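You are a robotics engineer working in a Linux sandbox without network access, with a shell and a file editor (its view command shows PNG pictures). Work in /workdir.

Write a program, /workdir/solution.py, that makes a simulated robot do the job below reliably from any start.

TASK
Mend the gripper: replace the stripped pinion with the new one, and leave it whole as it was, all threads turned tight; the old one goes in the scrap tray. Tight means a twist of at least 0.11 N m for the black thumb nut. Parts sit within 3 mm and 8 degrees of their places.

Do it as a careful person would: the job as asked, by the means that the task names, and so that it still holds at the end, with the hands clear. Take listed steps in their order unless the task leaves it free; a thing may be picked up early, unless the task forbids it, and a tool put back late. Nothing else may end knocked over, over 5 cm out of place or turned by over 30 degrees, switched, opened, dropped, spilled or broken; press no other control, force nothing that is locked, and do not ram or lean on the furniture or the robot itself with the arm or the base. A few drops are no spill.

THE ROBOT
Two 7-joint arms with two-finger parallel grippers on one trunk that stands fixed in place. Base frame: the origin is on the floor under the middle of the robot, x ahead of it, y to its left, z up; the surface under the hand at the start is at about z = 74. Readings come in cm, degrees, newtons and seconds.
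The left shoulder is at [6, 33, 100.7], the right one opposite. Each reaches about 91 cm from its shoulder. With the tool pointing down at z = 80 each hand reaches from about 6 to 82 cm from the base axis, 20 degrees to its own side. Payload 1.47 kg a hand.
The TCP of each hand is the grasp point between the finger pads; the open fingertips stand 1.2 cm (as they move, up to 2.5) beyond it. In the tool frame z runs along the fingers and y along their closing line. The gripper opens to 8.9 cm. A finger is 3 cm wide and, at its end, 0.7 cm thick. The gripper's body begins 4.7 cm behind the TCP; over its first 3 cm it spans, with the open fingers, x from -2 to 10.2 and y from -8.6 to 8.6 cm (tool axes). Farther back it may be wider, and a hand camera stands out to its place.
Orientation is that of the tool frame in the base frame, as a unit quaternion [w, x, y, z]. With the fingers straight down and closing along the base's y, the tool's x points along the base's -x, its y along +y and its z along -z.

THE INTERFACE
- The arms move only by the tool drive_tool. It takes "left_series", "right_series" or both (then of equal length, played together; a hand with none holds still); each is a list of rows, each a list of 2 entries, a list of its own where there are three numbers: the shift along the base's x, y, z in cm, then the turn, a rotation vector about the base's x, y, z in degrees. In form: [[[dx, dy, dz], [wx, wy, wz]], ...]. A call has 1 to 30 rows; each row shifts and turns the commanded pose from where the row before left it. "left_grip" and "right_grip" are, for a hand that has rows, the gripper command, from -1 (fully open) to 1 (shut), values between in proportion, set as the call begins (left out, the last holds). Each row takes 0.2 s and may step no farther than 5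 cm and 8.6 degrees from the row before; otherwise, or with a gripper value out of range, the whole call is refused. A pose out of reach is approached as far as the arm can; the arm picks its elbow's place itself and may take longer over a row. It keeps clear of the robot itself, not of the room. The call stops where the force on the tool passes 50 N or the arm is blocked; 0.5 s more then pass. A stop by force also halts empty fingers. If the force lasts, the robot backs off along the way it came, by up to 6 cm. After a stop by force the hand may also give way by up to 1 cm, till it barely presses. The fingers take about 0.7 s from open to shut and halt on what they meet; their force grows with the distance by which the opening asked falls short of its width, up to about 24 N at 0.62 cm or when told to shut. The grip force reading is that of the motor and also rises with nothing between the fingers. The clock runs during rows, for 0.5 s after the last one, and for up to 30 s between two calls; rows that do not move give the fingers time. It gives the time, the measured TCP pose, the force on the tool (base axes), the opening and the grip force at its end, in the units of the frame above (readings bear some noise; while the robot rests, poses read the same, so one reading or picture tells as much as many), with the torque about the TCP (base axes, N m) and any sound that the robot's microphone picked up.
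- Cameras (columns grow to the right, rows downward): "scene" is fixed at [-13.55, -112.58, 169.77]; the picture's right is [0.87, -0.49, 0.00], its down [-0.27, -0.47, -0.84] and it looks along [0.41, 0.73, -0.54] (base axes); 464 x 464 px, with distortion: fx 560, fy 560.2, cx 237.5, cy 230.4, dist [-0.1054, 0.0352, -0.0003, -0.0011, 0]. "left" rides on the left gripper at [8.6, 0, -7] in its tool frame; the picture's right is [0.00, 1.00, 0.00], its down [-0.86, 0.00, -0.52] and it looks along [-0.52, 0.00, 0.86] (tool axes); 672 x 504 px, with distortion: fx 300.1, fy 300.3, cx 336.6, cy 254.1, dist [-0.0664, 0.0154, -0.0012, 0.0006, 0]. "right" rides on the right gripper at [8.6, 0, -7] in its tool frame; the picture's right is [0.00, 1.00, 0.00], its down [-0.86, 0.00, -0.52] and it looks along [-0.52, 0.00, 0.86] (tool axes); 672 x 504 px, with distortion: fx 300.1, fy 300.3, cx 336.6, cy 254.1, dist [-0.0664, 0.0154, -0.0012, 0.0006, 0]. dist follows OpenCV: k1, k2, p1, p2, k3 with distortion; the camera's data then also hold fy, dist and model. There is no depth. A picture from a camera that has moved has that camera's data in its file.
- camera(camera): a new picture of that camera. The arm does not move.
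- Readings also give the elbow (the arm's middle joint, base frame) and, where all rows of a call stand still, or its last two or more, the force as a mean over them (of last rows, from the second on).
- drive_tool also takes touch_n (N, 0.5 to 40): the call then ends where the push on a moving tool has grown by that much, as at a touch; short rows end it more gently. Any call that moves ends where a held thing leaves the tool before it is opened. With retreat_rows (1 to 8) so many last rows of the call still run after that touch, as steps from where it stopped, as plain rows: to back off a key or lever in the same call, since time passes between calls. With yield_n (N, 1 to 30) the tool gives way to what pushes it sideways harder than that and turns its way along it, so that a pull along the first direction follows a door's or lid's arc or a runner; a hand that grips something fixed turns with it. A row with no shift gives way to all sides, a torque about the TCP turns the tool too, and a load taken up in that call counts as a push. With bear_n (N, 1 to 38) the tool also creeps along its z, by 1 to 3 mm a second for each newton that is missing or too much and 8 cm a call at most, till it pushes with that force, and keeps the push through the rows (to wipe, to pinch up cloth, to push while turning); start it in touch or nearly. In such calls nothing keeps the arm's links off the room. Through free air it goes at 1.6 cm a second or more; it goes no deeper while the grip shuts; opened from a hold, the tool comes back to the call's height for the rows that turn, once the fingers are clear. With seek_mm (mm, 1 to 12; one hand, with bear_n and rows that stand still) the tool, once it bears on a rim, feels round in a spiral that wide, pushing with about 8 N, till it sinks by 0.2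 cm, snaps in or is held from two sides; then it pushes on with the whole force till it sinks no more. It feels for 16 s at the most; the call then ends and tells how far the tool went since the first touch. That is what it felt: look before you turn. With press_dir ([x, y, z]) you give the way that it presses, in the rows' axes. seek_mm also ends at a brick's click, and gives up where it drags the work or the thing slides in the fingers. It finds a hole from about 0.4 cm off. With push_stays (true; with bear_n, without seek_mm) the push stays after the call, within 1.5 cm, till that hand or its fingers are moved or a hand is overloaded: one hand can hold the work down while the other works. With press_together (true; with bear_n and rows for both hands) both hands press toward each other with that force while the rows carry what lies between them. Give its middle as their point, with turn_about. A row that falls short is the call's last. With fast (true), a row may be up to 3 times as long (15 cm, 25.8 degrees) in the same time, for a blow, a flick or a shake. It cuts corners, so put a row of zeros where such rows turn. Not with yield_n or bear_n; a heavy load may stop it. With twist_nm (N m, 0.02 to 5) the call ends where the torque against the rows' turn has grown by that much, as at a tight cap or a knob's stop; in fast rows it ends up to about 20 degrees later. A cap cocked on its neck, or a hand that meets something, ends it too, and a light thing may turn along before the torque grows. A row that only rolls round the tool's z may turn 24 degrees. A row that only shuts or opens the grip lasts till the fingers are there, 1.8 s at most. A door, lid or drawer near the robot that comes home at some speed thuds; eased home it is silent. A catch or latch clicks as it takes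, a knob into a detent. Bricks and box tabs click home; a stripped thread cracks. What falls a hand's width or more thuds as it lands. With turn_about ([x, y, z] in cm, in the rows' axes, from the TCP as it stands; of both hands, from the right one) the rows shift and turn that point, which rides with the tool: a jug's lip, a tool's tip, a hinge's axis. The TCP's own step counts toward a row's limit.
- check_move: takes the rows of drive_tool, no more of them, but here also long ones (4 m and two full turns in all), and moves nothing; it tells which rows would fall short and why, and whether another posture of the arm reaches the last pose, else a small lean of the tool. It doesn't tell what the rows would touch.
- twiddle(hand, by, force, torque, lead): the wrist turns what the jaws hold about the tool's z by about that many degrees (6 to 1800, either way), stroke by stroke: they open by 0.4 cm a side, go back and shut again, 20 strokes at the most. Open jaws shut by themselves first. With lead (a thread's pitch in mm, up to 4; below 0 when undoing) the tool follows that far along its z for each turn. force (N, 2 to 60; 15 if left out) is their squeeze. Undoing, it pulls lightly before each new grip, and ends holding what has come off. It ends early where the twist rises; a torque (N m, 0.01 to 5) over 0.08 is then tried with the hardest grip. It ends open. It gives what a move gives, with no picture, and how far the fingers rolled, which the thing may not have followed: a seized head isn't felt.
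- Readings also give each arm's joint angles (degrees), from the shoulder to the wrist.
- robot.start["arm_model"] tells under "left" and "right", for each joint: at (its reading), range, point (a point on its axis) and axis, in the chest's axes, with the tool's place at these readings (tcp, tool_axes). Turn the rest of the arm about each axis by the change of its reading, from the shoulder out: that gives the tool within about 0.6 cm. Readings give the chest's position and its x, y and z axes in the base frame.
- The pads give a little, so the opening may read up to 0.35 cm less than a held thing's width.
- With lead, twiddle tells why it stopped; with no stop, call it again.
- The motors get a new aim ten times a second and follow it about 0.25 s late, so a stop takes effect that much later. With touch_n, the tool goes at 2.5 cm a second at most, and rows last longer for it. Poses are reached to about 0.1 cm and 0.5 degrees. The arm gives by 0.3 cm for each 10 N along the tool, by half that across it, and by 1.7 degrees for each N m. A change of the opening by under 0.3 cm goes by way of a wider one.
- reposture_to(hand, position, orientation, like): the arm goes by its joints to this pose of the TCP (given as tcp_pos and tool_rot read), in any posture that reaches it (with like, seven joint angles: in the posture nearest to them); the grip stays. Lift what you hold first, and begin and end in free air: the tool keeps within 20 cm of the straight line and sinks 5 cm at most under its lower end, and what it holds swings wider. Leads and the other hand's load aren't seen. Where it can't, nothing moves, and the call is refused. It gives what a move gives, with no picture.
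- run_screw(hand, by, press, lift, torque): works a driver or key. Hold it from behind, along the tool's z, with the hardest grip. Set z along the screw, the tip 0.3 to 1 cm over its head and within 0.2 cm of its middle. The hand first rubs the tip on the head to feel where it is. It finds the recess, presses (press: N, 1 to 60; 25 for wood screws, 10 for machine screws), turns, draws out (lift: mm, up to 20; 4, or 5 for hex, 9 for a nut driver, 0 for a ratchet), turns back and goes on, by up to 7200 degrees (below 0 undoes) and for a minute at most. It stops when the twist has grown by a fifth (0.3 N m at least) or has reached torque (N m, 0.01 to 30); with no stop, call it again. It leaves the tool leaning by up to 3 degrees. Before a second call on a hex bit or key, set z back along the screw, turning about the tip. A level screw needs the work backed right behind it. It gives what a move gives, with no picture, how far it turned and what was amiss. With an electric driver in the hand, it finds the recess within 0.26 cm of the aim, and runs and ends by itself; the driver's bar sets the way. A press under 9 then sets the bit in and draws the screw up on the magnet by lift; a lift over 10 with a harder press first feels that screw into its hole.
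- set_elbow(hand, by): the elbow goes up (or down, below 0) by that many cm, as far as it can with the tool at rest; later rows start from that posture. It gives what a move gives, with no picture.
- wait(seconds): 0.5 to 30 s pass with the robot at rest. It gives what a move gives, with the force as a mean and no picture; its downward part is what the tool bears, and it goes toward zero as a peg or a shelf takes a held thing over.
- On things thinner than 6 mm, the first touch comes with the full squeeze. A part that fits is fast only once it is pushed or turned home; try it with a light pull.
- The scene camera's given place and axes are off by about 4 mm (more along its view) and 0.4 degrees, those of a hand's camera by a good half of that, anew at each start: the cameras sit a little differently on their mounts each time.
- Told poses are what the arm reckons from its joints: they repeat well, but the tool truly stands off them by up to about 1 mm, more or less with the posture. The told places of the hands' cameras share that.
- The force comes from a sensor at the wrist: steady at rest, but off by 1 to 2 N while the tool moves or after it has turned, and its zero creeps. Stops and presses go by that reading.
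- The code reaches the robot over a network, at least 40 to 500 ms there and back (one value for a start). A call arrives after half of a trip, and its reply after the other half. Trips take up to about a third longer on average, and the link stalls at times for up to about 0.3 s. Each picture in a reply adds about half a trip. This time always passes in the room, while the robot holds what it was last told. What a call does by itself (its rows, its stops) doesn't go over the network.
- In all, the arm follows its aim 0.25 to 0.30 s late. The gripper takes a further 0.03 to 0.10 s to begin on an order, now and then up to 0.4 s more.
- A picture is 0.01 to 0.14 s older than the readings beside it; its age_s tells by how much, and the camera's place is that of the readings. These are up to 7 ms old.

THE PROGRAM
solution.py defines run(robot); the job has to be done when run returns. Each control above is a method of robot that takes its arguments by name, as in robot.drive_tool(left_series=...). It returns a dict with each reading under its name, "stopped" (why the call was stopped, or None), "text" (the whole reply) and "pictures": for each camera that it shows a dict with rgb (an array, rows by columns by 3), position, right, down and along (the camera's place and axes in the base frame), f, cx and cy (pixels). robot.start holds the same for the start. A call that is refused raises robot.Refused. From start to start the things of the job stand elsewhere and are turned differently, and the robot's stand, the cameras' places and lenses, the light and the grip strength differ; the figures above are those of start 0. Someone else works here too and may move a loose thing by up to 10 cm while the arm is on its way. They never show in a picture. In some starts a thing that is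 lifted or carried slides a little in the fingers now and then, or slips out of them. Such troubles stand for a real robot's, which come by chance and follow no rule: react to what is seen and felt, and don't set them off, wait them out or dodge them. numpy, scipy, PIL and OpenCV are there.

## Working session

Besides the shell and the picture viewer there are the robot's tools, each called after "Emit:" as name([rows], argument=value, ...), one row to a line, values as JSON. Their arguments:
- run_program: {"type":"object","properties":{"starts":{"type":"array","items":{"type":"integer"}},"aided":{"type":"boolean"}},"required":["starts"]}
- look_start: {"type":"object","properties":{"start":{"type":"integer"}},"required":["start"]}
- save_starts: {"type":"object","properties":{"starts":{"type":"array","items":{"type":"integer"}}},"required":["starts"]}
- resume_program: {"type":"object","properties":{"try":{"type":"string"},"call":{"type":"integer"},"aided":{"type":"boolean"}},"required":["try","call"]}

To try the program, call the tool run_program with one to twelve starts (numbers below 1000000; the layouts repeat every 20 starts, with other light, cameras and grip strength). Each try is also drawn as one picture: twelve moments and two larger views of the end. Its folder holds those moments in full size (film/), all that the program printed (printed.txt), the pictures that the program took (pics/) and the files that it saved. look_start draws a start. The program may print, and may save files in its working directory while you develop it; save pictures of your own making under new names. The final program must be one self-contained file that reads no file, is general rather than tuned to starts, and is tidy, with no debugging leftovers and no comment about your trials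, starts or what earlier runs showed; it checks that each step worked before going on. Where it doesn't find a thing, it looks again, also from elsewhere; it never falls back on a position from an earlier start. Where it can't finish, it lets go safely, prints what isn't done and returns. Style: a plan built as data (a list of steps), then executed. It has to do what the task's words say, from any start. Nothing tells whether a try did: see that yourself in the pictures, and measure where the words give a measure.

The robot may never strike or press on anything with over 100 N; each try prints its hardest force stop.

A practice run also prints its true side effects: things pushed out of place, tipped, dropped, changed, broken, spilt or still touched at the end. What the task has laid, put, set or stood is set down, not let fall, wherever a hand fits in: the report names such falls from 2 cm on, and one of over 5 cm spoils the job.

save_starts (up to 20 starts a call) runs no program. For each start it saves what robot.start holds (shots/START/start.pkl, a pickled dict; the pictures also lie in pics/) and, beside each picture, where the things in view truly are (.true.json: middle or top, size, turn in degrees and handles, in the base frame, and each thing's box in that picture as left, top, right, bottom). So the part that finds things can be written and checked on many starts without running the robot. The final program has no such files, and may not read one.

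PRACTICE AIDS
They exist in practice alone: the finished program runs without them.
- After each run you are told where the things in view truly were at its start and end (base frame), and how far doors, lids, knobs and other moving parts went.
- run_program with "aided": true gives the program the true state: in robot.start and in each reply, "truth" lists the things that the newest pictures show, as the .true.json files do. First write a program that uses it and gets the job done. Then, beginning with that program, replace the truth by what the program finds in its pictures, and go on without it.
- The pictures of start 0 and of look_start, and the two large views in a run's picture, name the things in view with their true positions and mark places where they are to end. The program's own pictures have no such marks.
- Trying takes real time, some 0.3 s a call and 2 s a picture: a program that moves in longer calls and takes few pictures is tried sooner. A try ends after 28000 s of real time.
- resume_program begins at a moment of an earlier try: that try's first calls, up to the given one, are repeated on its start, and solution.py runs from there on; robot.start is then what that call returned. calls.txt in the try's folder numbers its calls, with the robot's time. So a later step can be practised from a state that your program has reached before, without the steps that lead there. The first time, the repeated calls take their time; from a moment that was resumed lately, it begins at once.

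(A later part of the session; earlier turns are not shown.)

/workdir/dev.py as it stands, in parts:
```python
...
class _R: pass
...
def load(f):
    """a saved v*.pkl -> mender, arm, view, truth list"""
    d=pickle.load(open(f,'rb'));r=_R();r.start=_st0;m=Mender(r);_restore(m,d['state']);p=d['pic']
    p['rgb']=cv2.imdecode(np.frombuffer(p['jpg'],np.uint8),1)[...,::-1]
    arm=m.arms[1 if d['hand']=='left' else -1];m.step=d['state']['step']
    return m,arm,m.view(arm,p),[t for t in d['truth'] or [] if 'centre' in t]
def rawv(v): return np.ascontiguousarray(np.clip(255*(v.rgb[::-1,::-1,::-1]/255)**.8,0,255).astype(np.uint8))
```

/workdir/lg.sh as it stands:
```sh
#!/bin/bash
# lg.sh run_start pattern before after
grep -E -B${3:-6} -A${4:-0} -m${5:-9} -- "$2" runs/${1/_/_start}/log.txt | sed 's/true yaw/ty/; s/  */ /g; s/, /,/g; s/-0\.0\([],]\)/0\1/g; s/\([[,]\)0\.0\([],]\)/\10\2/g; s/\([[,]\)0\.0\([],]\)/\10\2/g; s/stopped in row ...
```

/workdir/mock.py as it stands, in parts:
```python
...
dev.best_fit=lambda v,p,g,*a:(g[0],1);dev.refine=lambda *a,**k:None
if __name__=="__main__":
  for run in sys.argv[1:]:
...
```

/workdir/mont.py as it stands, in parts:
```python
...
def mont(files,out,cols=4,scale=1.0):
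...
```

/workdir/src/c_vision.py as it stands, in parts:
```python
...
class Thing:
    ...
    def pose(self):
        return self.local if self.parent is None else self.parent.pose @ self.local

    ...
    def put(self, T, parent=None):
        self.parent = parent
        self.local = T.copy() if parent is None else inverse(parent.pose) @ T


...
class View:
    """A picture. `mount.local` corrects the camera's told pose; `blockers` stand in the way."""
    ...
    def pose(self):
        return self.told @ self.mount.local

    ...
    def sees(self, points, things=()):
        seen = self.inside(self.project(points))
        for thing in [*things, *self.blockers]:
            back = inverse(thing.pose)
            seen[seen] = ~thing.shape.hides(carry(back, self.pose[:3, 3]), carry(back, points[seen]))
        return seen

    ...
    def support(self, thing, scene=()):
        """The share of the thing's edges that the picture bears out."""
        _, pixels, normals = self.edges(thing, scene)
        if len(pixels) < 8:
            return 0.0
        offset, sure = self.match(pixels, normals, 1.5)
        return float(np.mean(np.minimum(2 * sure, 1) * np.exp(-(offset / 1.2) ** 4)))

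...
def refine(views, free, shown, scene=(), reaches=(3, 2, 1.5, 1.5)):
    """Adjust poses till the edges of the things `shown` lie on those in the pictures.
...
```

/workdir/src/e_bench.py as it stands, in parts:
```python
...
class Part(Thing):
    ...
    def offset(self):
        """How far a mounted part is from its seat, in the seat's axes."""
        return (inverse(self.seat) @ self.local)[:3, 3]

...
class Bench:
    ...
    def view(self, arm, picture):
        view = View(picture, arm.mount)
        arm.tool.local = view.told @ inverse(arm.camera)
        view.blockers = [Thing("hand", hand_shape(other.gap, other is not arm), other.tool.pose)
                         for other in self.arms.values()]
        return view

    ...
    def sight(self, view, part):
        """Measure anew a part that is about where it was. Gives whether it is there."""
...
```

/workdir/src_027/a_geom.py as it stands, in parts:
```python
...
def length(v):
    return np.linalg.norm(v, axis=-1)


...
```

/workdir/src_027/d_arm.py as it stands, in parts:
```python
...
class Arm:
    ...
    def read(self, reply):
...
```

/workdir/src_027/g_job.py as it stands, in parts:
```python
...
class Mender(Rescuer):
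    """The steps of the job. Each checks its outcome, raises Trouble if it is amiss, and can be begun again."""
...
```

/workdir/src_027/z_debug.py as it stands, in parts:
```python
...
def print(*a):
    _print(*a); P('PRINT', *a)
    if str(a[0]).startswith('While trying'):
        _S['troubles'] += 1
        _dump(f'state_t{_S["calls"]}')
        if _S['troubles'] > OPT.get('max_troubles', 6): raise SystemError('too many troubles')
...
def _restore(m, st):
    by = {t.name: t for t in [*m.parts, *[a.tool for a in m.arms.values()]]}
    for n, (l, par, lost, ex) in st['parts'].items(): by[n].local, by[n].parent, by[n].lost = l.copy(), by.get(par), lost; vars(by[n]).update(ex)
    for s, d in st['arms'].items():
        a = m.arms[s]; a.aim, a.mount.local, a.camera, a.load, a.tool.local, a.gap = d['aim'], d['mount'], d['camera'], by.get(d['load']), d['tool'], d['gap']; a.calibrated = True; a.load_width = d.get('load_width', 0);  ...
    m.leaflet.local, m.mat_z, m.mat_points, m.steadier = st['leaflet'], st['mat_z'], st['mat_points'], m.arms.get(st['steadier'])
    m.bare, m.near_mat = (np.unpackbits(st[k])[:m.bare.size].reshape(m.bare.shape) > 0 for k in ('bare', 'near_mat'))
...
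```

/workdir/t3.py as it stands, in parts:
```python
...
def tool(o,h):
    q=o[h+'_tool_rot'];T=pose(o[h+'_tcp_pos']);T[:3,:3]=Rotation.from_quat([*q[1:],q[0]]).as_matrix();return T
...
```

```bash
cd /workdir && python3 - <<'EOF'
exec(open('dev.py').read())
def st(f):
    r=_R();r.start=_st0;m=Mender(r);_restore(m,pickle.load(open(f,'rb')));return m
E=[]
for run in sorted(glob.glob('runs/023_start*'))+sorted(glob.glob('runs/015_start*'))+sorted(glob.glob('runs/024_start*')):
    if not os.path.exists(run+'/state_17.pkl'): continue
    a,b=st(run+'/state_4.pkl'),st(run+'/state_17.pkl')
    d=pickle.load(open(sorted(glob.glob(run+'/v*.pkl'))[-1],'rb'));tr=''
    if d['truth']:
        T=[t for t in d['truth'] if 'centre' in t]
        c=np.mean([t['centre'][:2] for t in T if any(k in t['name'] for k in('body','nut','cover','new pin'))],0)
        bb=[t for t in T if 'body' in t['name']][0];an=np.radians(bb['yaw']+90);ax=np.array([-np.sin(an),np.cos(an)])
        y=sorted([(np.array(t['centre'][:2])-c)@ax for t in T if 'finger' in t['name']]);yr=sorted([(np.array(t['centre'][:2])-c)@ax for t in T if 'rack' in t['name']])
        tr=np.array([-y[0]-3.4,y[1]-3.4,-yr[0]-1.3,yr[-1]-1.3]);E.append(np.r_[[b.fingers[s].offset[1] for s in(-1,1)]*2]-tr)
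    print(run[5:],'start',np.array([a.fingers[s].offset[1] for s in(-1,1)]),'end',np.array([b.fingers[s].offset[1] for s in(-1,1)]),'true f,f,r,r',tr)
print(np.mean(E,0),np.std(E,0))
EOF
```

```text
023_start40 start [0. 0.] end [-0.07 -0.1 ] true f,f,r,r [-0.06 -0.04 -0.06 -0.04]
023_start42 start [-0.01  0.  ] end [-0.05 -0.08] true f,f,r,r [ 0.01 -0.09 -0.07 -0.07]
023_start47 start [0.   0.01] end [0.16 0.08] true f,f,r,r [0.11 0.07 0.19 0.05]
023_start49 start [0. 0.] end [-0.06  0.13] true f,f,r,r [-0.07  0.05 -0.09  0.03]
023_start50 start [-0.    0.01] end [ 0.03 -0.1 ] true f,f,r,r [-0.01 -0.11 -0.03 -0.13]
023_start51 start [0. 0.] end [-0.04  0.01] true f,f,r,r [-0.1  0.1 -0.1  0.1]
023_start53 start [0.   0.01] end [0.17 0.15] true f,f,r,r [0.21 0.11 0.13 0.13]
023_start56 start [0.01 0.  ] end [0.14 0.11] true f,f,r,r [0.18 0.12 0.18 0.12]
015_start1 start [-0. -0.] end [-0.18 -0.08] true f,f,r,r [-0.19 -0.15 -0.16 -0.11]
015_start12 start [0. 0.] end [ 0.11 -0.01] true f,f,r,r [ 0.07  0.01  0.05 -0.01]
015_start14 start [0.01 0.01] end [ 0.12 -0.07] true f,f,r,r [ 0.1 -0.1  0.1 -0.1]
015_start15 start [-0. -0.] end [ 0.01 -0.14] true f,f,r,r [-0.03 -0.11  0.01 -0.08]
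015_start17 start [0.02 0.01] end [ 0.04 -0.02] true f,f,r,r [-0.01 -0.03  0.03  0.01]
015_start18 start [0.01 0.01] end [0.15 0.07] true f,f,r,r [0.12 0.08 0.12 0.08]
015_start19 start [0.   0.01] end [0.02 0.03] true f,f,r,r [-0.05  0.04  0.    0.1 ]
015_start3 start [0.   0.01] end [0.07 0.05] true f,f,r,r [ 0.05 -0.03  0.07 -0.01]
015_start5 start [ 0.02 -0.01] end [ 0.03 -0.04] true f,f,r,r [-0.01 -0.06  0.01 -0.05]
015_start6 start [0.01 0.01] end [0.07 0.04] true f,f,r,r [ 0.07  0.05 -0.01  0.07]
015_start8 start [0.01 0.  ] end [0.08 0.04] true f,f,r,r [0.03 0.09 0.05 0.11]
024_start100 start [-0.  0.] end [0.04 0.06] true f,f,r,r 
024_start101 start [-0. -0.] end [-0.01 -0.13] true f,f,r,r 
024_start102 start [ 0.01 -0.  ] end [ 0. -0.] true f,f,r,r 
024_start103 start [0. 0.] end [0.11 0.06] true f,f,r,r 
024_start104 start [-0.  0.] end [-0.15 -0.09] true f,f,r,r 
024_start105 start [0.01 0.01] end [0.14 0.02] true f,f,r,r 
024_start106 start [0.01 0.01] end [0.08 0.19] true f,f,r,r 
024_start107 start [0.01 0.01] end [0.08 0.06] true f,f,r,r 
024_start108 start [0.01 0.  ] end [0.04 0.02] true f,f,r,r 
024_start109 start [0.   0.01] end [ 0.19 -0.02] true f,f,r,r 
024_start110 start [ 0.02 -0.01] end [ 0.09 -0.06] true f,f,r,r 
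024_start111 start [-0.01 -0.  ] end [0.05 0.07] true f,f,r,r 
[ 0.02  0.    0.02 -0.01] [0.04 0.04 0.03 0.05]
```

```bash
cd /workdir && diff -r src_024 src | grep -v -E "proxy|trial" | cut -c1-150; sed -n '/^def _init2/,$p' src/z_debug.py; ls runs/027_start119/pics | grep png | tr '\n' ' '
```

```text
diff -r src_024/c_vision.py src/c_vision.py
42,43c42,43
---
160c160
---
162,163c162,163
---
219c219
---
221,223c221,223
---
225c225
---
diff -r src_024/d_arm.py src/d_arm.py
84d83
<             self.cramped = False
diff -r src_024/e_bench.py src/e_bench.py
192,194c192,194
---
197,198c197,198
---
202c202
---
204c204
---
207c207
---
227,228c227
<         """Poses over the part's seat, and poses of any tilt where its colour shows round the point."""
<         seat = self.body.pose @ part.seat
---
>         """Poses over the part's seat, and those into which it may have fallen round the point."""
231,233c230,231
<                 yield seat @ pose(UP * rise, way, tilt) @ pose(yaw=-way)
<         if not part.tumbles:
<             poses = [seat @ pose(UP * rise, yaw) for rise in (1.0, 1.5) for yaw in range(-45, 46, 3)]
---
>                 yield self.body.pose @ part.seat @ pose(UP * rise, way, tilt) @ pose(yaw=-way)
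>         if part is self.cover:
235c233
<                 yield from view.blurred(1.5).sweep(part, poses, grid(3, 0.12), scene)[:2]
---
>                 yield from self.propped_guesses(view.blurred(1.5), part, scene)
245a244,258
> 
>     def propped_guesses(self, view, plate, scene):
>         """Poses in which a plate lies askew on top of the body, or leans on it with one edge on the mat."""
>         on_top = [self.body.pose @ plate.seat @ pose(UP * rise, yaw) for rise in (1, 1.5) for yaw in range(-45, 46, 3)]
>         x, y, _ = carry(inverse(self.body.pose), view.pose[:3, 3])
>         flanks = [self.body.pose @ pose(yaw=np.degrees(np.arctan2(y, x)) + turn) for turn in range(-70, 71, 5)]
>         leaning = []
>         for flank, (spin, span) in product(flanks, zip((0, 90), np.ptp(plate.shape.corners, axis=0))):
>             wall = carry(inverse(flank), self.body.points)[:, 0].max()
>             poses = [flank @ pose([wall + min(DECK / np.tan(a), span * np.cos(a)), 0, 0], pitch=np.degrees(a)) @
>                      pose([-span / 2, 0, 0], spin) for a in np.arange(FLOOR / span, 1.2, 0.55 / span)]
>             shifts = (grid(6, 0.2, [flank[:3, 1]])[:, None] + grid(0.6, 0.2, [flank[:3, 0]])).reshape(-1, 3)
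>             leaning += view.sweep(plate, poses, shifts, scene)[:1]
>         return (view.sweep(plate, on_top, grid(3, 0.12), scene)[:2] +
>                 view.sweep(plate, leaning, grid(0.3, 0.1), scene)[:3])
diff -r src_024/f_hands.py src/f_hands.py
41a42,56
>     def ease(self, arm):
>         """Bring a cramped arm into a freer posture, by the first of several short moves that it can make."""
>         start, gap = arm.aim, arm.gap
>         unwind = np.clip(arm.middle_yaw(start) - start[3], -45, 45)
>         rises = (8, 3) if start[2] < self.mat_z + CLEAR_HEIGHT else (0,)
>         for rise, aside, turn, righting in product(rises, sorted(grid(6, 6), key=length), (unwind, 0), (1, 0)):
>             finish = start + [*(aside + UP * rise), turn, *(-righting * start[4:])]
>             way = [tool_pose(c) for c in np.linspace(start, finish, 8)]
>             if self.room(arm, way, gap) >= min(self.room(arm, way[:1], gap), 0.5) and arm.can_pass(way[-1]):
>                 arm.move(way[-1], pace=0.5, touch=7)
>                 break
>         if arm.aim[2] > self.mat_z + 12 and self.room(arm, [arm.tool.pose], gap) > 4:
>             arm.reposture()
>         arm.cramped = False
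> 
47a63,64
>         if arm.cramped:
>             self.ease(arm)
50,54c67,68
<             try:
<                 self.travel(arm, pose(rest, arm.side * 240) @ DOWN)
<             finally:
<                 if arm.aim[2] > self.mat_z + 12 and self.room(arm, [arm.tool.pose], arm.gap) > 4:
<                     arm.reposture()
---
>             self.travel(arm, pose(rest, arm.side * 240) @ DOWN)
>             arm.reposture()
169c183
<         rest = goal @ part.local
---
>         held = goal @ part.local
171c185
<         part.put(rest)
---
>         part.put(raised(held, place[2, 3] - part.shape.lowest(held)))
diff -r src_024/g_job.py src/g_job.py
289c289
<         if abs(outward) > 0.18:
---
>         if abs(outward) > 0.15:
301c301
< ATTEMPTS = 8
---
> ATTEMPTS = 12
def _init2(self, robot):
    _S['mender'] = self
    if STATE:
        st = pickle.loads(zlib.decompress(base64.b64decode(STATE)))
        pic = dict(rgb=np.zeros((20, 20, 3)), right=[1, 0, 0], down=[0, 1, 0], along=[0, 0, 1], position=[0, 0, 0], f=1, cx=1, cy=1)
        robot.start = {**robot.r.wait(seconds=0.5), 'arm_model': {h: {'point': [[6, 33 * s, 0]]} for h, s in (('left', 1), ('right', -1))}, 'pictures': dict(left=pic, right=pic)}
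        _init(self, robot); _restore(self, st); _S['calls'] = st['calls'] + 1; del PLAN[:st['step']]; _S['step'] = st['step']
        if OPT.get('pre'): exec(OPT['pre'], globals(), dict(m=self))
    else: _init(self, robot)
Mender.__init__ = _init2
def run(robot):
    try: _run(_Robot(robot))
    except Exception as e: P(str(e) if isinstance(e, SystemError) else traceback.format_exc()); _print(traceback.format_exc().splitlines()[-1])
    P('END', _S['clock']); [P('  T', t['name'], t['centre'], t['yaw'], t['tilt']) for t in _S['truth']]
000_left.png 000_right.png 000_scene.png 009_right.png 011_right.png 013_right.png 016_right.png 020_right.png 032_left.png 035_left.png 037_left.png 039_left.png 043_left.png 057_right.png 066_left.png 071_left.png 076_left.png 083_left.png 091_left.png 100_right.png 104_right.png 109_right.png 116_right.png 119_right.png 121_right.png 174_right.png 178_right.png 184_right.png 192_right.png 200_left.png 202_left.png 245_left.png 250_left.png 256_left.png 266_right.png 270_right.png 274_right.png 281_right.png 284_right.png 288_right.png 291_right.png 298_right.png 299_right.png 304_left.png 314_left.png 323_left.png 326_left.png 331_left.png 334_left.png 336_left.png 343_left.png 346_left.png 352_right.png 356_right.png 359_right.png 361_right.png 370_right.png 373_right.png 380_left.png 384_left.png 388_left.png 390_left.png 396_left.png 398_left.png 445_left.png 452_left.png 459_right.png 464_right.png 467_right.png 469_right.png 475_right.png 477_right.png 534_right.png 537_right.png 541_right.png 544_right.png 546_right.png 556_right.png 563_right.png 570_left.png 574_left.png 577_left.png 579_left.png 585_left.png 592_left.png 594_left.png 596_left.png 598_left.png 604_right.png 611_left.png 616_left.png 629_left.png 631_left.png 633_left.png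 635_left.png 
```

```bash
cd /workdir && cat > replay.py <<'EOF'
exec(open('dev.py').read())
def rp(f):
    p=json.load(open(f[:-4]+'.json'));p['rgb']=cv2.imread(f)[...,::-1];return p
def setup(run,xy):
    r=_R();r.start=_st0;m=Mender(r);body=m.body;body.put(pose([*xy,74.78]));body.lost=False;m.mat_z=74.78
    for s,arm in m.arms.items():
        m.arms[-s].tool.local=pose([0,0,300])
        fs=sorted(glob.glob(f'{run}/pics/*_{arm.name}.png'))[1:6]
        views=[m.view(arm,rp(f)) for f in fs]
        shown=[body,m.cover,m.old_pinion,*m.nuts.values(),*m.fingers.values()]
        free={arm.mount:[.3,.3,.3,.4,.4,.4]};refine(views,free,shown,reaches=(12,10,8,6,5,4))
        free[body]=[.1,.1,0,.2,.2,.5];free.update({f:[.1,.1,.03,1,2,1] for f in m.fingers.values()})
        refine(views,free,shown,reaches=(6,4,4,3,3,2,2,1.5,1.5))
    return m
def look(m,f,gap=4):
    arm=m.arms[1 if 'left' in f else -1];m.arms[-arm.side].tool.local=pose([0,0,300]);arm.gap=gap
    return m.view(arm,rp(f))
XY={112:(48,3),113:(53,8),114:(43,13),115:(43,-2),116:(58,3),117:(43,-7),118:(58,3),119:(43,8),120:(48,8),121:(48,3),122:(43,3),123:(48,3)}
def one(n):
    run=f'runs/027_start{n}';m=setup(run,XY[n]);out=[]
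    for f in sorted(glob.glob(run+'/pics/*t.png'))[12:]:
        v=look(m,f,6)
        if v.sees(m.body.points).mean()<.7 or length((v.pose[:3,3]-m.body.at)[:2])>18: continue
        if not m.sight(v,m.body): continue
        k=int(os.path.basename(f)[:3]);o=[]
        for s in(-1,1):
            fi,ra=m.fingers[s],m.racks[s];fi.lost=False
            T=fi.local.copy()
            if m.sight(v,fi) and v.support(fi,m.scene)>.65: o.append(f'F{fi.offset[1]*10:+.1f}');continue
            fi.local=T;fi.lost=True;T=ra.local.copy()
            if m.sight(v,ra) and v.support(ra,m.scene)>.6:o.append(f'{ra.offset[1]*10:+.1f}')
            else: ra.local=T;o.append('?')
        if k>280 and o!=['?','?']: out.append(f"{k}{os.path.basename(f)[4]}:{'/'.join(o)}")
    return f"{n} "+' '.join(out)
if __name__=='__main__':
    from multiprocessing import Pool
    for l in Pool(6).map(one,XY): print(l)
EOF
OMP_NUM_THREADS=1 timeout 550 python3 replay.py
```

```text
112 286l:-2.3/-1.6 290l:?/-1.5 304l:-2.3/-1.9 314l:-0.5/-1.9 323l:-0.6/+0.1 336l:?/+0.4 342l:-0.7/? 345l:-0.5/-0.0 357r:?/+0.1 368r:-0.7/-0.2 371r:-0.1/-0.6 386l:-0.7/? 388l:-0.4/? 393l:-0.5/-0.1 395l:-0.8/? 451l:-0.8/-0.0 466r:-0.7/-0.2 468r:?/-0.6 473r:-0.7/-0.4 475r:?/-0.1 528r:-0.2/-0.9 538r:+0.4/? 546r:F+0.7/-0.5 553r:F+0.8/-1.2 568l:?/-0.2 570l:?/+10.1 580l:F+1.9/F+1.3 588l:F+1.9/F+1.3 590l:F+2.2/F+1.0 592l:F+2.3/F+0.7 594l:F+2.2/F+0.9 600r:F+2.7/F+2.6 607l:F+2.0/F+1.1 611l:?/F+0.2 625l:F+1.9/F+0.3 627l:F+2.1/F+0.0 629l:F+2.2/F-0.2 631l:F+1.9/F-0.0
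113 284r:-1.6/-1.4 289r:-1.8/? 305l:-1.9/-1.1 314l:+0.6/-1.1 317l:+0.4/-1.3 327l:?/-0.8 336l:+0.8/? 339l:+0.7/+0.8 369r:?/+0.8 378r:+1.2/+1.1 382r:+1.9/+0.2 396l:+1.0/+2.5 398l:+0.6/? 404l:+0.6/+1.4 406l:+0.9/? 460l:+0.8/+2.2 474r:+1.0/+1.5 476r:?/+0.9 482r:+1.5/+1.3 484r:?/+1.8 538r:+2.0/+0.8 549r:+1.9/? 557r:F+2.3/+0.3 564r:F+2.2/+0.6 591l:F+3.1/F+2.6 598l:F+3.0/F+2.0 600l:F+3.1/F+2.2 602l:F+2.7/F+1.4 604l:F+2.7/F+2.4 609r:F+3.3/F+4.5 617l:F+2.9/F+2.6 634l:F+2.9/F+0.4 636l:F+2.5/F+0.5 638l:F+2.3/F+0.0 640l:F+2.6/F+0.5
114 282r:-1.8/-2.1 286r:-1.9/? 302l:-2.3/-2.1 312l:+0.3/-2.0 321l:+0.2/-0.1 332l:?/+0.2 334l:?/+0.2 343l:+3.2/? 346l:+3.4/-3.1 350l:+3.2/-2.8 354l:?/-2.7 372l:+3.4/-3.2 381l:+0.9/-3.2 390l:+0.9/-0.3 406l:+0.9/-0.1 410l:+0.7/-0.3 413l:+0.9/-0.3 424l:?/-9.5 426l:?/-9.8 434l:+0.5/? 437l:+0.7/? 450r:-8.4/? 463r:+0.3/? 466r:+1.0/-0.2 480l:+0.5/-0.0 482l:+0.4/? 488l:-0.5/+0.1 490l:-0.9/? 536l:?/+0.2 543l:-1.3/+0.5 558r:-0.8/+0.2 560r:?/-0.3 565r:-0.3/+0.0 567r:?/-0.5 630r:-0.2/-0.4 640r:-0.1/? 648r:F+0.8/-0.9 655r:F+0.8/-0.6 670l:?/+0.5 681l:F+0.5/F+1.5 688l:F+0.5/F+1.1 690l:F+0.7/F+1.1 692l:F+0.6/F+0.6 694l:F+0.6/F+1.1
115 285r:-2.5/-1.2 290r:-1.4/? 306l:-1.6/-1.0 315l:+0.0/-1.1 328l:?/-0.7 338l:+2.2/? 341l:+2.1/-3.5 345l:+2.5/? 349l:?/-3.2 367l:+2.3/-3.4 376l:+2.3/-0.1 386l:+0.6/+0.0 396l:?/+0.3 398l:?/+0.3 405l:+0.3/? 409l:+0.3/+0.1 421r:?/+0.3 431r:+0.3/-0.0 434r:+0.7/-0.0 448l:+0.5/-0.7 450l:-0.3/? 456l:+0.5/-0.1 458l:+0.2/? 510l:-0.0/-0.0 518l:+0.3/+0.4 532r:?/-0.1 534r:?/-0.7 539r:+0.8/-0.3 541r:?/-0.3 592r:+0.7/-0.5 602r:+0.9/? 609r:F+0.4/-1.2 616r:F+0.4/-0.7 631l:?/+0.6 639l:F+0.2/F+1.2 646l:F-0.2/F+0.8 648l:F+0.0/F+0.4 650l:F+0.3/F+0.0 652l:F+0.1/F+0.6
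116 281r:-3.2/-2.2 285r:-3.3/? 299r:-3.7/-3.4 308r:+0.6/-3.4 318r:+0.7/-0.5 330r:+1.1/-8.1 332r:+1.1/-14.6 339r:-1.6/-13.1 342r:-2.1/? 352r:-2.1/? 361r:+0.6/? 384l:-0.5/? 390r:-0.0/? 404l:-1.0/? 406l:-1.1/? 412l:-0.8/? 414l:-1.3/? 468l:-1.2/-0.5 482r:-0.7/-0.9 484r:?/-0.9 490r:-0.7/-0.6 492r:?/-0.6 542r:-0.3/-1.0 553r:-0.2/? 564r:F+2.3/+0.3 571r:F+1.6/+1.4 586l:?/+2.2 597l:F+2.1/F+4.5 604l:F+2.2/F+3.9 606l:F+2.4/F+3.9 608l:F+2.3/F+3.4 610l:F+2.4/F+4.2 617r:F+2.6/F+5.1 624l:F+2.1/F+4.4 628l:F+4.3/F+3.1 641l:F+2.3/F+0.7 643l:F+2.5/F+1.0 645l:F+2.3/F+0.6 647l:F+2.3/F+1.2 654r:F+2.5/F+2.1 661l:F+2.1/F+1.3 665l:?/F+1.4 679l:F+1.7/F+0.1 681l:F+1.7/F+0.4 683l:F+1.6/F-0.4 685l:F+1.8/F+0.5
117 286r:-0.9/-1.7 290r:-1.2/? 304r:-1.6/-1.9 314r:-1.7/+0.7 323r:-1.2/+0.7 327r:-0.8/+0.9 334r:-0.7/? 336r:-0.6/? 343r:-0.0/-1.3 347r:-0.6/-1.2 358l:?/-1.2 360l:?/-1.2 368l:-0.7/-1.2 373r:-0.3/-0.5 388l:-0.6/-1.3 390l:-10.9/? 395l:-0.9/-0.7 397l:-0.6/? 452l:-0.7/-0.8 460l:-0.5/-0.8 474r:-0.1/-0.7 476r:?/-0.9 481r:-0.4/-0.5 483r:?/-0.2 530r:-0.4/-0.5 540r:+0.1/? 550r:F+0.3/-0.6 557r:F+0.3/-0.4 571l:?/+0.4 580l:F-0.8/F+1.0 587l:F-0.3/F+0.8 589l:F-0.5/F+0.3 591l:F+0.1/F-0.1 593l:F-0.1/F+0.5
118 281r:-2.8/-2.1 285r:-2.5/? 301l:-2.6/-2.3 311l:-0.3/-2.3 320l:-0.3/+0.2 323l:-0.3/+0.4 331l:?/+0.6 333l:?/+0.6 339l:-1.1/-0.5 342l:-0.9/-0.6 355r:?/-0.7 365r:-0.9/-0.9 369r:-0.2/-0.8 383l:-1.0/-0.1 385l:-1.6/? 391l:-1.1/-0.8 393l:-1.0/? 440l:?/-0.7 447l:-0.9/-0.8 462r:-1.5/-0.6 464r:?/-1.0 469r:-1.2/-0.2 480r:-0.7/-1.3 482r:-1.5/-0.6 484r:-1.5/-0.8 486r:-1.2/-1.0 507l:-1.4/-0.5 509l:-1.2/-0.7 512l:-0.8/-1.1 514l:-1.0/-1.0 516l:-1.2/-0.9 518l:-0.8/-1.2 520l:-1.3/-0.7 522l:-1.7/-0.4 540l:-1.1/-0.6 555r:-2.1/-1.0 557r:?/-0.8 562r:-1.0/-0.8 564r:?/-0.5 599r:-0.9/-0.9 601r:-0.9/-0.7 605r:?/-1.3 680l:-0.9/-0.7 695r:-1.5/-0.6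 697r:?/-1.0 703r:+0.0/+0.2 705r:?/-0.1 752r:+0.2/-0.9 763r:+0.4/? 772r:F+1.0/-0.3 779r:F+1.3/-0.4 793l:+8.3/+0.3 802l:F+0.7/F+1.5 809l:F+0.6/F+1.2 811l:F+0.8/F+1.1 813l:F+0.8/F+0.5 815l:F+0.6/F+1.0
119 284r:-1.0/-1.6 288r:-1.2/? 304l:-1.5/-1.5 314l:-1.6/+1.2 323l:+0.0/+1.2 334l:?/+1.4 336l:?/+1.5 343l:?/+0.9 346l:+1.1/+0.8 359r:?/+0.7 370r:+1.2/+0.5 373r:+1.8/+0.8 388l:+1.6/? 390l:+0.4/? 396l:+1.2/+0.6 398l:+0.8/? 452l:+1.0/+0.3 467r:+1.4/-0.0 469r:?/-0.4 475r:+1.9/+0.2 477r:?/+0.6 534r:+1.8/+0.2 544r:+2.2/? 556r:F+3.8/+2.1 563r:F+4.2/+2.4 577l:?/+3.1 585l:F+3.2/F+4.7 592l:F+3.6/F+4.5 594l:F+3.7/F+4.0 596l:F+3.8/F+3.6 598l:F+3.6/F+4.2 604r:F+4.0/F+5.0 611l:F+3.3/F+4.7 629l:F+2.1/F+1.0 631l:F+2.3/F+0.6 633l:F+2.4/F-0.1 635l:F+2.2/F+0.8
120 283r:-0.7/-2.2 287r:-2.3/? 303l:-2.6/-2.1 313l:+1.2/-2.1 322l:+1.2/-0.4 333l:?/-0.3 335l:?/-0.2 343l:+0.8/+0.5 346l:+0.5/+0.4 359r:?/+0.4 370r:+0.0/+0.3 373r:+0.5/-0.0 388l:-0.3/+1.1 390l:-0.2/? 395l:-0.3/+0.9 397l:-0.7/? 444l:-0.3/+1.5 451l:-0.3/+0.8 466r:+0.4/+0.6 468r:?/-0.0 473r:+0.3/+0.2 475r:?/+0.5 532r:+1.0/-0.3 542r:+1.5/+2.1 549r:F+2.0/-0.7 557r:F+2.0/-0.7 571l:?/+1.0 581l:F+1.7/F+2.4 589l:F+1.8/F+2.0 591l:F+1.7/F+1.7 593l:F+1.6/F+0.9 595l:F+1.4/F+1.9 601r:F+2.2/F+3.1 608l:F+1.4/F+2.2 626l:F+1.7/F+0.5 628l:F+1.7/F+0.3 630l:F+1.6/F-0.5 632l:F+1.4/F+0.4
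121 283r:-0.9/? 299l:-1.2/-1.1 312l:?/-0.7 319l:-1.1/? 322l:-0.8/-1.2 335r:?/-1.1 348r:-1.5/-1.8 351r:-1.1/-2.0 366l:-1.8/? 368l:-2.4/? 373l:-1.8/-1.5 375l:-2.1/? 431l:-2.1/-1.3 446r:?/-1.9 448r:?/-1.9 453r:-1.1/-2.5 455r:?/-2.0 508r:-1.4/-2.1 518r:-0.8/? 527r:F-0.3/-2.5 534r:F-0.4/-1.7 548l:?/-1.5 557l:F-1.4/F-1.6 564l:F-1.1/F-1.9 566l:F-1.0/F-2.2 568l:F-0.9/F-3.1 570l:F-1.1/F-2.5 576r:F-0.6/F-1.8 583l:F-1.2/F-2.0 601l:F-1.4/F-0.8 603l:F-1.3/F-1.0 605l:F-1.0/F-2.0 607l:F-1.4/F-1.3
122 291r:-1.6/-1.9 296r:-1.7/? 312l:-2.1/-1.4 321l:-0.7/-1.4 331l:-0.7/+0.0 334l:-0.8/+0.3 341l:?/+0.3 343l:?/+0.4 350l:-0.6/? 354l:-0.4/-0.6 366r:?/-0.7 374r:-0.5/-0.8 377r:+0.6/-1.3 392l:-0.2/+0.5 394l:-0.6/? 399l:+0.3/-0.7 401l:-0.3/? 457l:+0.1/-0.8 472r:-0.3/-0.8 474r:?/-1.1 479r:+0.4/-1.0 481r:?/-1.1 534r:+0.6/-1.2 544r:+1.4/-1.2 551r:F+2.8/-0.8 558r:F+2.8/-0.4 573l:?/+0.5 581l:F+1.8/F+1.3 588l:F+2.2/F+1.2 590l:F+2.1/F+0.7 592l:F+2.0/F+0.2 594l:F+2.1/F+0.8 601r:F+2.4/F+1.2 608l:F+2.4/F+1.2 625l:F+1.9/F+0.1 627l:F+1.8/F-0.2 630l:F+1.8/F-0.6 632l:F+1.6/F-0.2
123 286r:-1.7/-1.2 290r:-1.8/? 306l:-1.9/-1.0 316l:-0.4/-0.9 326l:?/-0.8 328l:-0.3/-0.8 337l:-0.1/? 340l:-0.1/-0.3 353r:?/-0.5 363r:+0.1/-0.3 366r:+0.6/-0.6 381l:-0.7/+0.4 383l:-0.8/? 388l:-0.3/+0.1 390l:-0.6/? 447l:+0.2/+0.4 461r:?/-0.1 463r:?/-0.3 470r:+0.6/-0.4 472r:?/-0.2 524r:+0.5/-0.5 535r:+1.0/? 543r:F+2.1/-0.3 550r:F+1.9/+0.7 565l:?/+1.7 573l:F+1.5/F+2.4 580l:F+1.2/F+2.4 582l:F+1.8/F+2.0 584l:F+2.0/F+1.5 586l:F+1.6/F+2.2 592r:F+2.0/F+3.4 600l:F+1.7/F+2.8 617l:F+1.5/F+1.2 619l:F+2.0/F+0.8 621l:F+2.1/F+0.3 623l:F+1.7/F+0.9
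```

```bash
cd /workdir && cat mont.py; ls runs/027_start118/pics | grep png | sed -n '60,80p' | tr '\n' ' '; python3 - <<'EOF'
__name__='x'
exec(open('replay.py').read())
run='runs/027_start118'
fs=[f for f in sorted(glob.glob(run+'/pics/*t.png')) if 450<int(os.path.basename(f)[:3])<483]
ims=[]
for f in fs:
    im=rawv(View(rp(f)));cv2.putText(im,os.path.basename(f),(5,20),0,.7,(0,255,255),2);ims.append(im)
print(len(ims))
ims=ims[:6]
cv2.imwrite('/tmp/a.png',np.vstack([np.hstack(ims[:3]),np.hstack(ims[3:6])]))
EOF
```

```text
import cv2,numpy as np,sys
def mont(files,out,cols=4,scale=1.0):
    ims=[cv2.imread(f) if isinstance(f,str) else f for f in files]
    ims=[cv2.resize(i,None,fx=scale,fy=scale,interpolation=cv2.INTER_AREA if scale<1 else cv2.INTER_CUBIC) for i in ims]
    h=max(i.shape[0] for i in ims);w=max(i.shape[1] for i in ims)
    rows=(len(ims)+cols-1)//cols
    M=np.zeros((rows*h,cols*w,3),np.uint8)
    for k,i in enumerate(ims):
        r,c=divmod(k,cols);M[r*h:r*h+i.shape[0],c*w:c*w+i.shape[1]]=i
    cv2.imwrite(out,M)
380_left.png 383_left.png 385_left.png 391_left.png 393_left.png 440_left.png 447_left.png 454_right.png 458_right.png 462_right.png 464_right.png 469_right.png 480_right.png 482_right.png 484_right.png 486_right.png 507_left.png 509_left.png 512_left.png 514_left.png 516_left.png 7
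```

View /tmp/a.png

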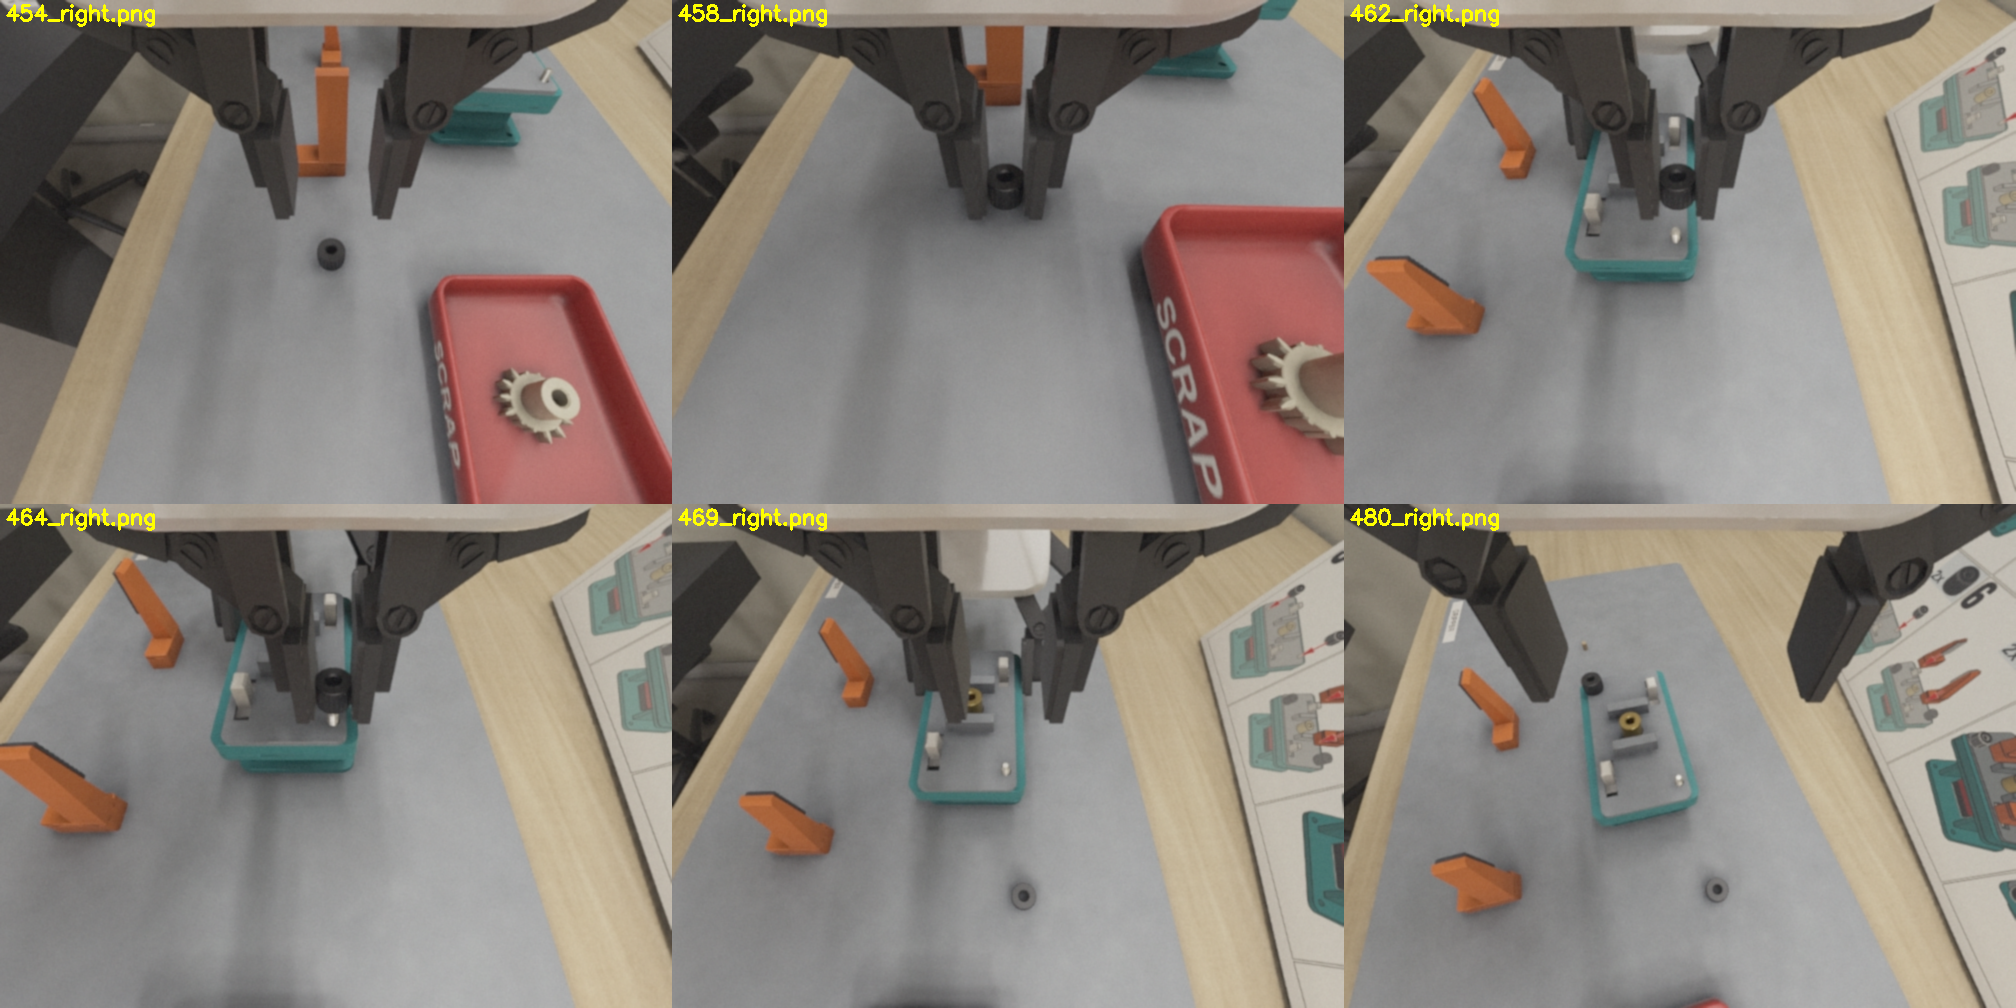

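```bash
cd /workdir && cat nutrel.py; python3 nutrel.py 024 | cut -c1-200; ./lg.sh 024_103 "PRINT While" 16 0 24 | cut -c1-220; sed -n 405,425p runs/027_start118/calls.txt | tr '\n' ';'
```

```text
import re,glob,sys,numpy as np
for d in sorted(sum([glob.glob(f'runs/{r}_*') for r in sys.argv[1:]],[])):
    L=open(d+'/log.txt').read().splitlines();step=None
    for i,l in enumerate(L):
        if l.startswith('=== STEP'): step=l
        m=re.search(r'sight gripper body True \[(.*?)\]',l)
        if m: B=np.array(m[1].split(),float)
        m=re.search(r'(hold|sight_load) (\w+) nut \[(.*?)\]',l)
        if m: H=np.array(m[3].split(),float);side=1 if m[2]=='left' else -1
        if step and 'tighten' in step and "'touch_n': 2.5" in l:
            j=i+1
            while 'bear_n' in L[j]: j+=1
            def P(l):
                m=re.search(r'-> \[(.*?)\] \[(.*?)\] F \[(.*?)\]',l);return [np.array(eval(m[k])) for k in (1,2,3)]
            p,e,F=P(L[j-1]);a=np.radians(e[0]);R=lambda a:np.array([[np.cos(a),-np.sin(a)],[np.sin(a),np.cos(a)]])
            off=p[:2]+R(a)@H[:2]-B[:2]-R(np.radians(B[3]))@(side*np.array([-2.3,4.8]))
            nx=next((x for x in L[j:] if 'sight' in x and 'nut' in x),'')
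            m=re.search(r'(True|False) \[(.*?)\]',nx)
            print(d[5:].replace('_start',' '),side,'wig',j-i-1,'h',round(p[2]+H[2]-B[2]-5.4,2),'off',off.round(2),'F',F,re.findall(r'row (\d+)',l),'->',m and (m[1],m[2].split()[2]))
024 100 1 wig 0 h 0.43 off [0.03 0.03] F [ 0.4 -0.1 -0.2] ['9'] -> ('True', '0.52')
024 100 -1 wig 0 h 0.39 off [-0.09  0.01] F [-0.9  0.3 -0.1] ['9'] -> ('True', '0.46')
024 101 1 wig 0 h 0.39 off [-0.02 -0.03] F [ 0.  -2.  -3.4] ['8'] -> ('True', '0.57')
024 101 -1 wig 0 h 0.41 off [0.01 0.  ] F [ 0.5  1.  -1.3] ['8'] -> ('True', '0.52')
024 102 1 wig 0 h 0.43 off [-0.03  0.05] F [0.4 0.1 0.7] ['8'] -> ('True', '0.48')
024 102 -1 wig 0 h 0.47 off [ 0.05 -0.03] F [0.7 0.1 0. ] ['9'] -> ('True', '0.49')
024 103 1 wig 0 h 0.49 off [ 0.02 -0.05] F [0.2 0.1 0.2] ['8'] -> ('False', '0.49')
024 103 1 wig 0 h 0.38 off [-0.02  0.02] F [ 0.4 -0.7 -0.2] ['9'] -> ('True', '0.53')
024 103 -1 wig 0 h 0.42 off [ 0.02 -0.06] F [-0.4  0.   0.3] ['8'] -> ('True', '0.5')
024 104 1 wig 0 h 0.41 off [-0.03  0.  ] F [-0.8 -0.7  0. ] ['8'] -> ('True', '0.48')
024 104 -1 wig 0 h 0.44 off [-0.03  0.02] F [-0.3 -0.2 -0.9] ['8'] -> ('True', '0.55')
024 105 1 wig 6 h 0.66 off [-0. -0.] F [-0.2  0.6  0.7] ['5'] -> None
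024 105 1 wig 0 h 0.41 off [-0.04 -0.05] F [-1.2 -0.4  0.7] ['9'] -> ('True', '0.53')
024 105 -1 wig 1 h 0.45 off [ 0.06 -0.01] F [1.7 0.7 2.9] ['6'] -> ('True', '0.51')
024 106 1 wig 0 h 0.5 off [-0.    0.03] F [-1.8  0.3 -1.9] ['6'] -> ('True', '0.52')
024 106 -1 wig 0 h 0.37 off [-0.01 -0.03] F [-0.8  0.4 -0.2] ['10'] -> ('True', '0.48')
024 107 1 wig 1 h 0.47 off [ 0.03 -0.02] F [ 2.2 -1.   1.7] ['6'] -> ('True', '0.51')
024 107 -1 wig 0 h 0.46 off [-0.05  0.08] F [-0.5  0.3  0.2] ['8'] -> ('True', '0.45')
024 108 1 wig 0 h 0.46 off [ 0.03 -0.04] F [ 0.6 -0.4  0.8] ['8'] -> ('True', '0.51')
024 108 -1 wig 0 h 0.47 off [-0.12 -0.08] F [ 0.  -0.2  0.5] ['8'] -> ('True', '0.47')
024 109 1 wig 0 h 0.42 off [ 0.03 -0.03] F [ 0.6 -0.9 -0.6] ['8'] -> ('True', '0.52')
024 109 -1 wig 0 h 0.4 off [-0.08 -0.02] F [-0.9  1.4 -3.3] ['8'] -> ('True', '0.48')
024 110 1 wig 0 h 0.37 off [-0.01  0.01] F [-0.7  0.4  0.7] ['8'] -> ('True', '0.51')
024 110 -1 wig 0 h 0.43 off [-0.01 -0.01] F [-0.6  0.   0.3] ['9'] -> ('True', '0.48')
024 111 1 wig 0 h 0.42 off [-0.03  0.07] F [-0.2  0.   0. ] ['8'] -> ('True', '0.52')
024 111 -1 wig 0 h 0.38 off [ 0.04 -0.04] F [-0.2 -0.6 -0.6] ['8'] -> ('True', '0.49')
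#324 611.0 l n9 d[0,0,1.9,0,0,0] {touch_n: 5} -> [32.25,15.04,79.48] [-83.1,0,0] F [0,0,-0.2] Tz -0.02 g 1.56 27.8 j7 120.0 
#325 614.0 l n12 d[13.58,-7.69,6.67,-0.03,0.03,-7.54] -> [45.89,7.38,86.13] [-90.4,-0.2,0] F [0,0.1,-0.2] Tz 0.0 g 1.56 27.8 j7 130.0 
#326 camera left
 sight_load left nut [ 0.09 -0.01 -2.69 45.27 -0.02 0.03] now 0.84 sup [0.85]
 sight gripper body True [48.18 2.52 74.8 -0.41 -0.03 0.05] sup [0.84]
#327 616.0 l n5 d[0.09,0.03,-1.8,0.13,-0.01,0.03] -> [45.88,7.37,84.3] [-90.4,-0.2,0] F [-0.2,0,0] Tz -0.01 g 1.56 28.0 j7 131.7 
#328 camera left
 sight_load left nut [ 0.09 -0.01 -2.69 45.27 -0.02 0.03] now 0.74 sup [0.75]
 sight gripper body True [48.19 2.52 74.79 -0.43 0. -0.03] sup [0.9]
#329 617.7 l n4 d[0.03,0.03,-0.36,0.01,0.03,-0.02] -> [45.9,7.45,83.99] [-90.4,-0.2,0] F [-0.1,-0.1,0.2] Tz -0.01 g 1.56 27.4 j7 131.9 
#330 619.9 l n15 d[0.02,-0.01,-1.37,0.05,0.01,-0.01] {touch_n: 2.5} -> [45.96,7.38,83.37] [-90.4,-0.2,0] F [0.2,0.1,0.2] Tz -0.01 g 1.56 28.1 j7 132.5 row 8: TOUCH
#331 621.0 l n1 d[0,0,0,0,0,0] {grip: 0.33} -> [45.96,7.37,83.37] [-90.4,-0.2,0] F [0,0,-0.1] Tz 0.0 g 2.96 0.2 j7 132.5 
#332 622.6 l n5 d[0.02,-0.15,5.51,0.06,-0.03,0.29] -> [45.99,7.28,88.85] [-90.4,0,0] F [-0.1,-0.1,-0.1] Tz 0.0 g 2.96 0.1 j7 127.9 
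#333 camera left
 sight gripper body True [48.17 2.48 74.81 -0.75 -0.04 0.02] sup [0.78]
 sight left nut False [ 0.02 -0.06 0.49 -44.71 -0.12 -0.07] sup [0.12]
PRINT While trying to fit and tighten the left nut: the left nut is not where it was
405 894.5 s drive_tool;406 896.0 s drive_tool;407 896.3 s camera;408 899.2 s drive_tool;409 902.5 s drive_tool;410 902.9 s camera;411 905.1 s drive_tool;412 905.4 s camera;413 907.5 s drive_tool;414 909.8 s drive_tool;415 911.1 s drive_tool;416 913.0 s drive_tool;417 913.4 s camera;418 915.0 s drive_tool;419 918.3 s drive_tool;420 922.2 s drive_tool;421 923.4 s reposture_to;422 924.7 s drive_tool;423 926.5 s drive_tool;424 930.6 s drive_tool;425 932.0 s reposture_to;
```

```bash
cd /workdir && python3 - <<'EOF'
__name__='x'
exec(open('replay.py').read())
ims=[]
for n,ks in ((114,(322,348)),(115,(316,343))):
    run=f'runs/027_start{n}'
    fs=[f for f in sorted(glob.glob(run+'/pics/*t.png')) if ks[0]<int(os.path.basename(f)[:3])<ks[1]]
    print([os.path.basename(f) for f in fs])
    for f in fs[:5]:
        im=rawv(View(rp(f)))[140:320,256:416];im=cv2.resize(im,None,fx=2.4,fy=2.4,interpolation=cv2.INTER_CUBIC);cv2.putText(im,os.path.basename(f),(5,20),0,.7,(0,255,255),2);ims.append(im)
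mont(ims,'/tmp/a.png',5)
EOF
```

```text
['324_left.png', '329_left.png', '332_left.png', '334_left.png', '343_left.png', '346_left.png']
['318_left.png', '322_left.png', '326_left.png', '328_left.png', '338_left.png', '341_left.png']
```

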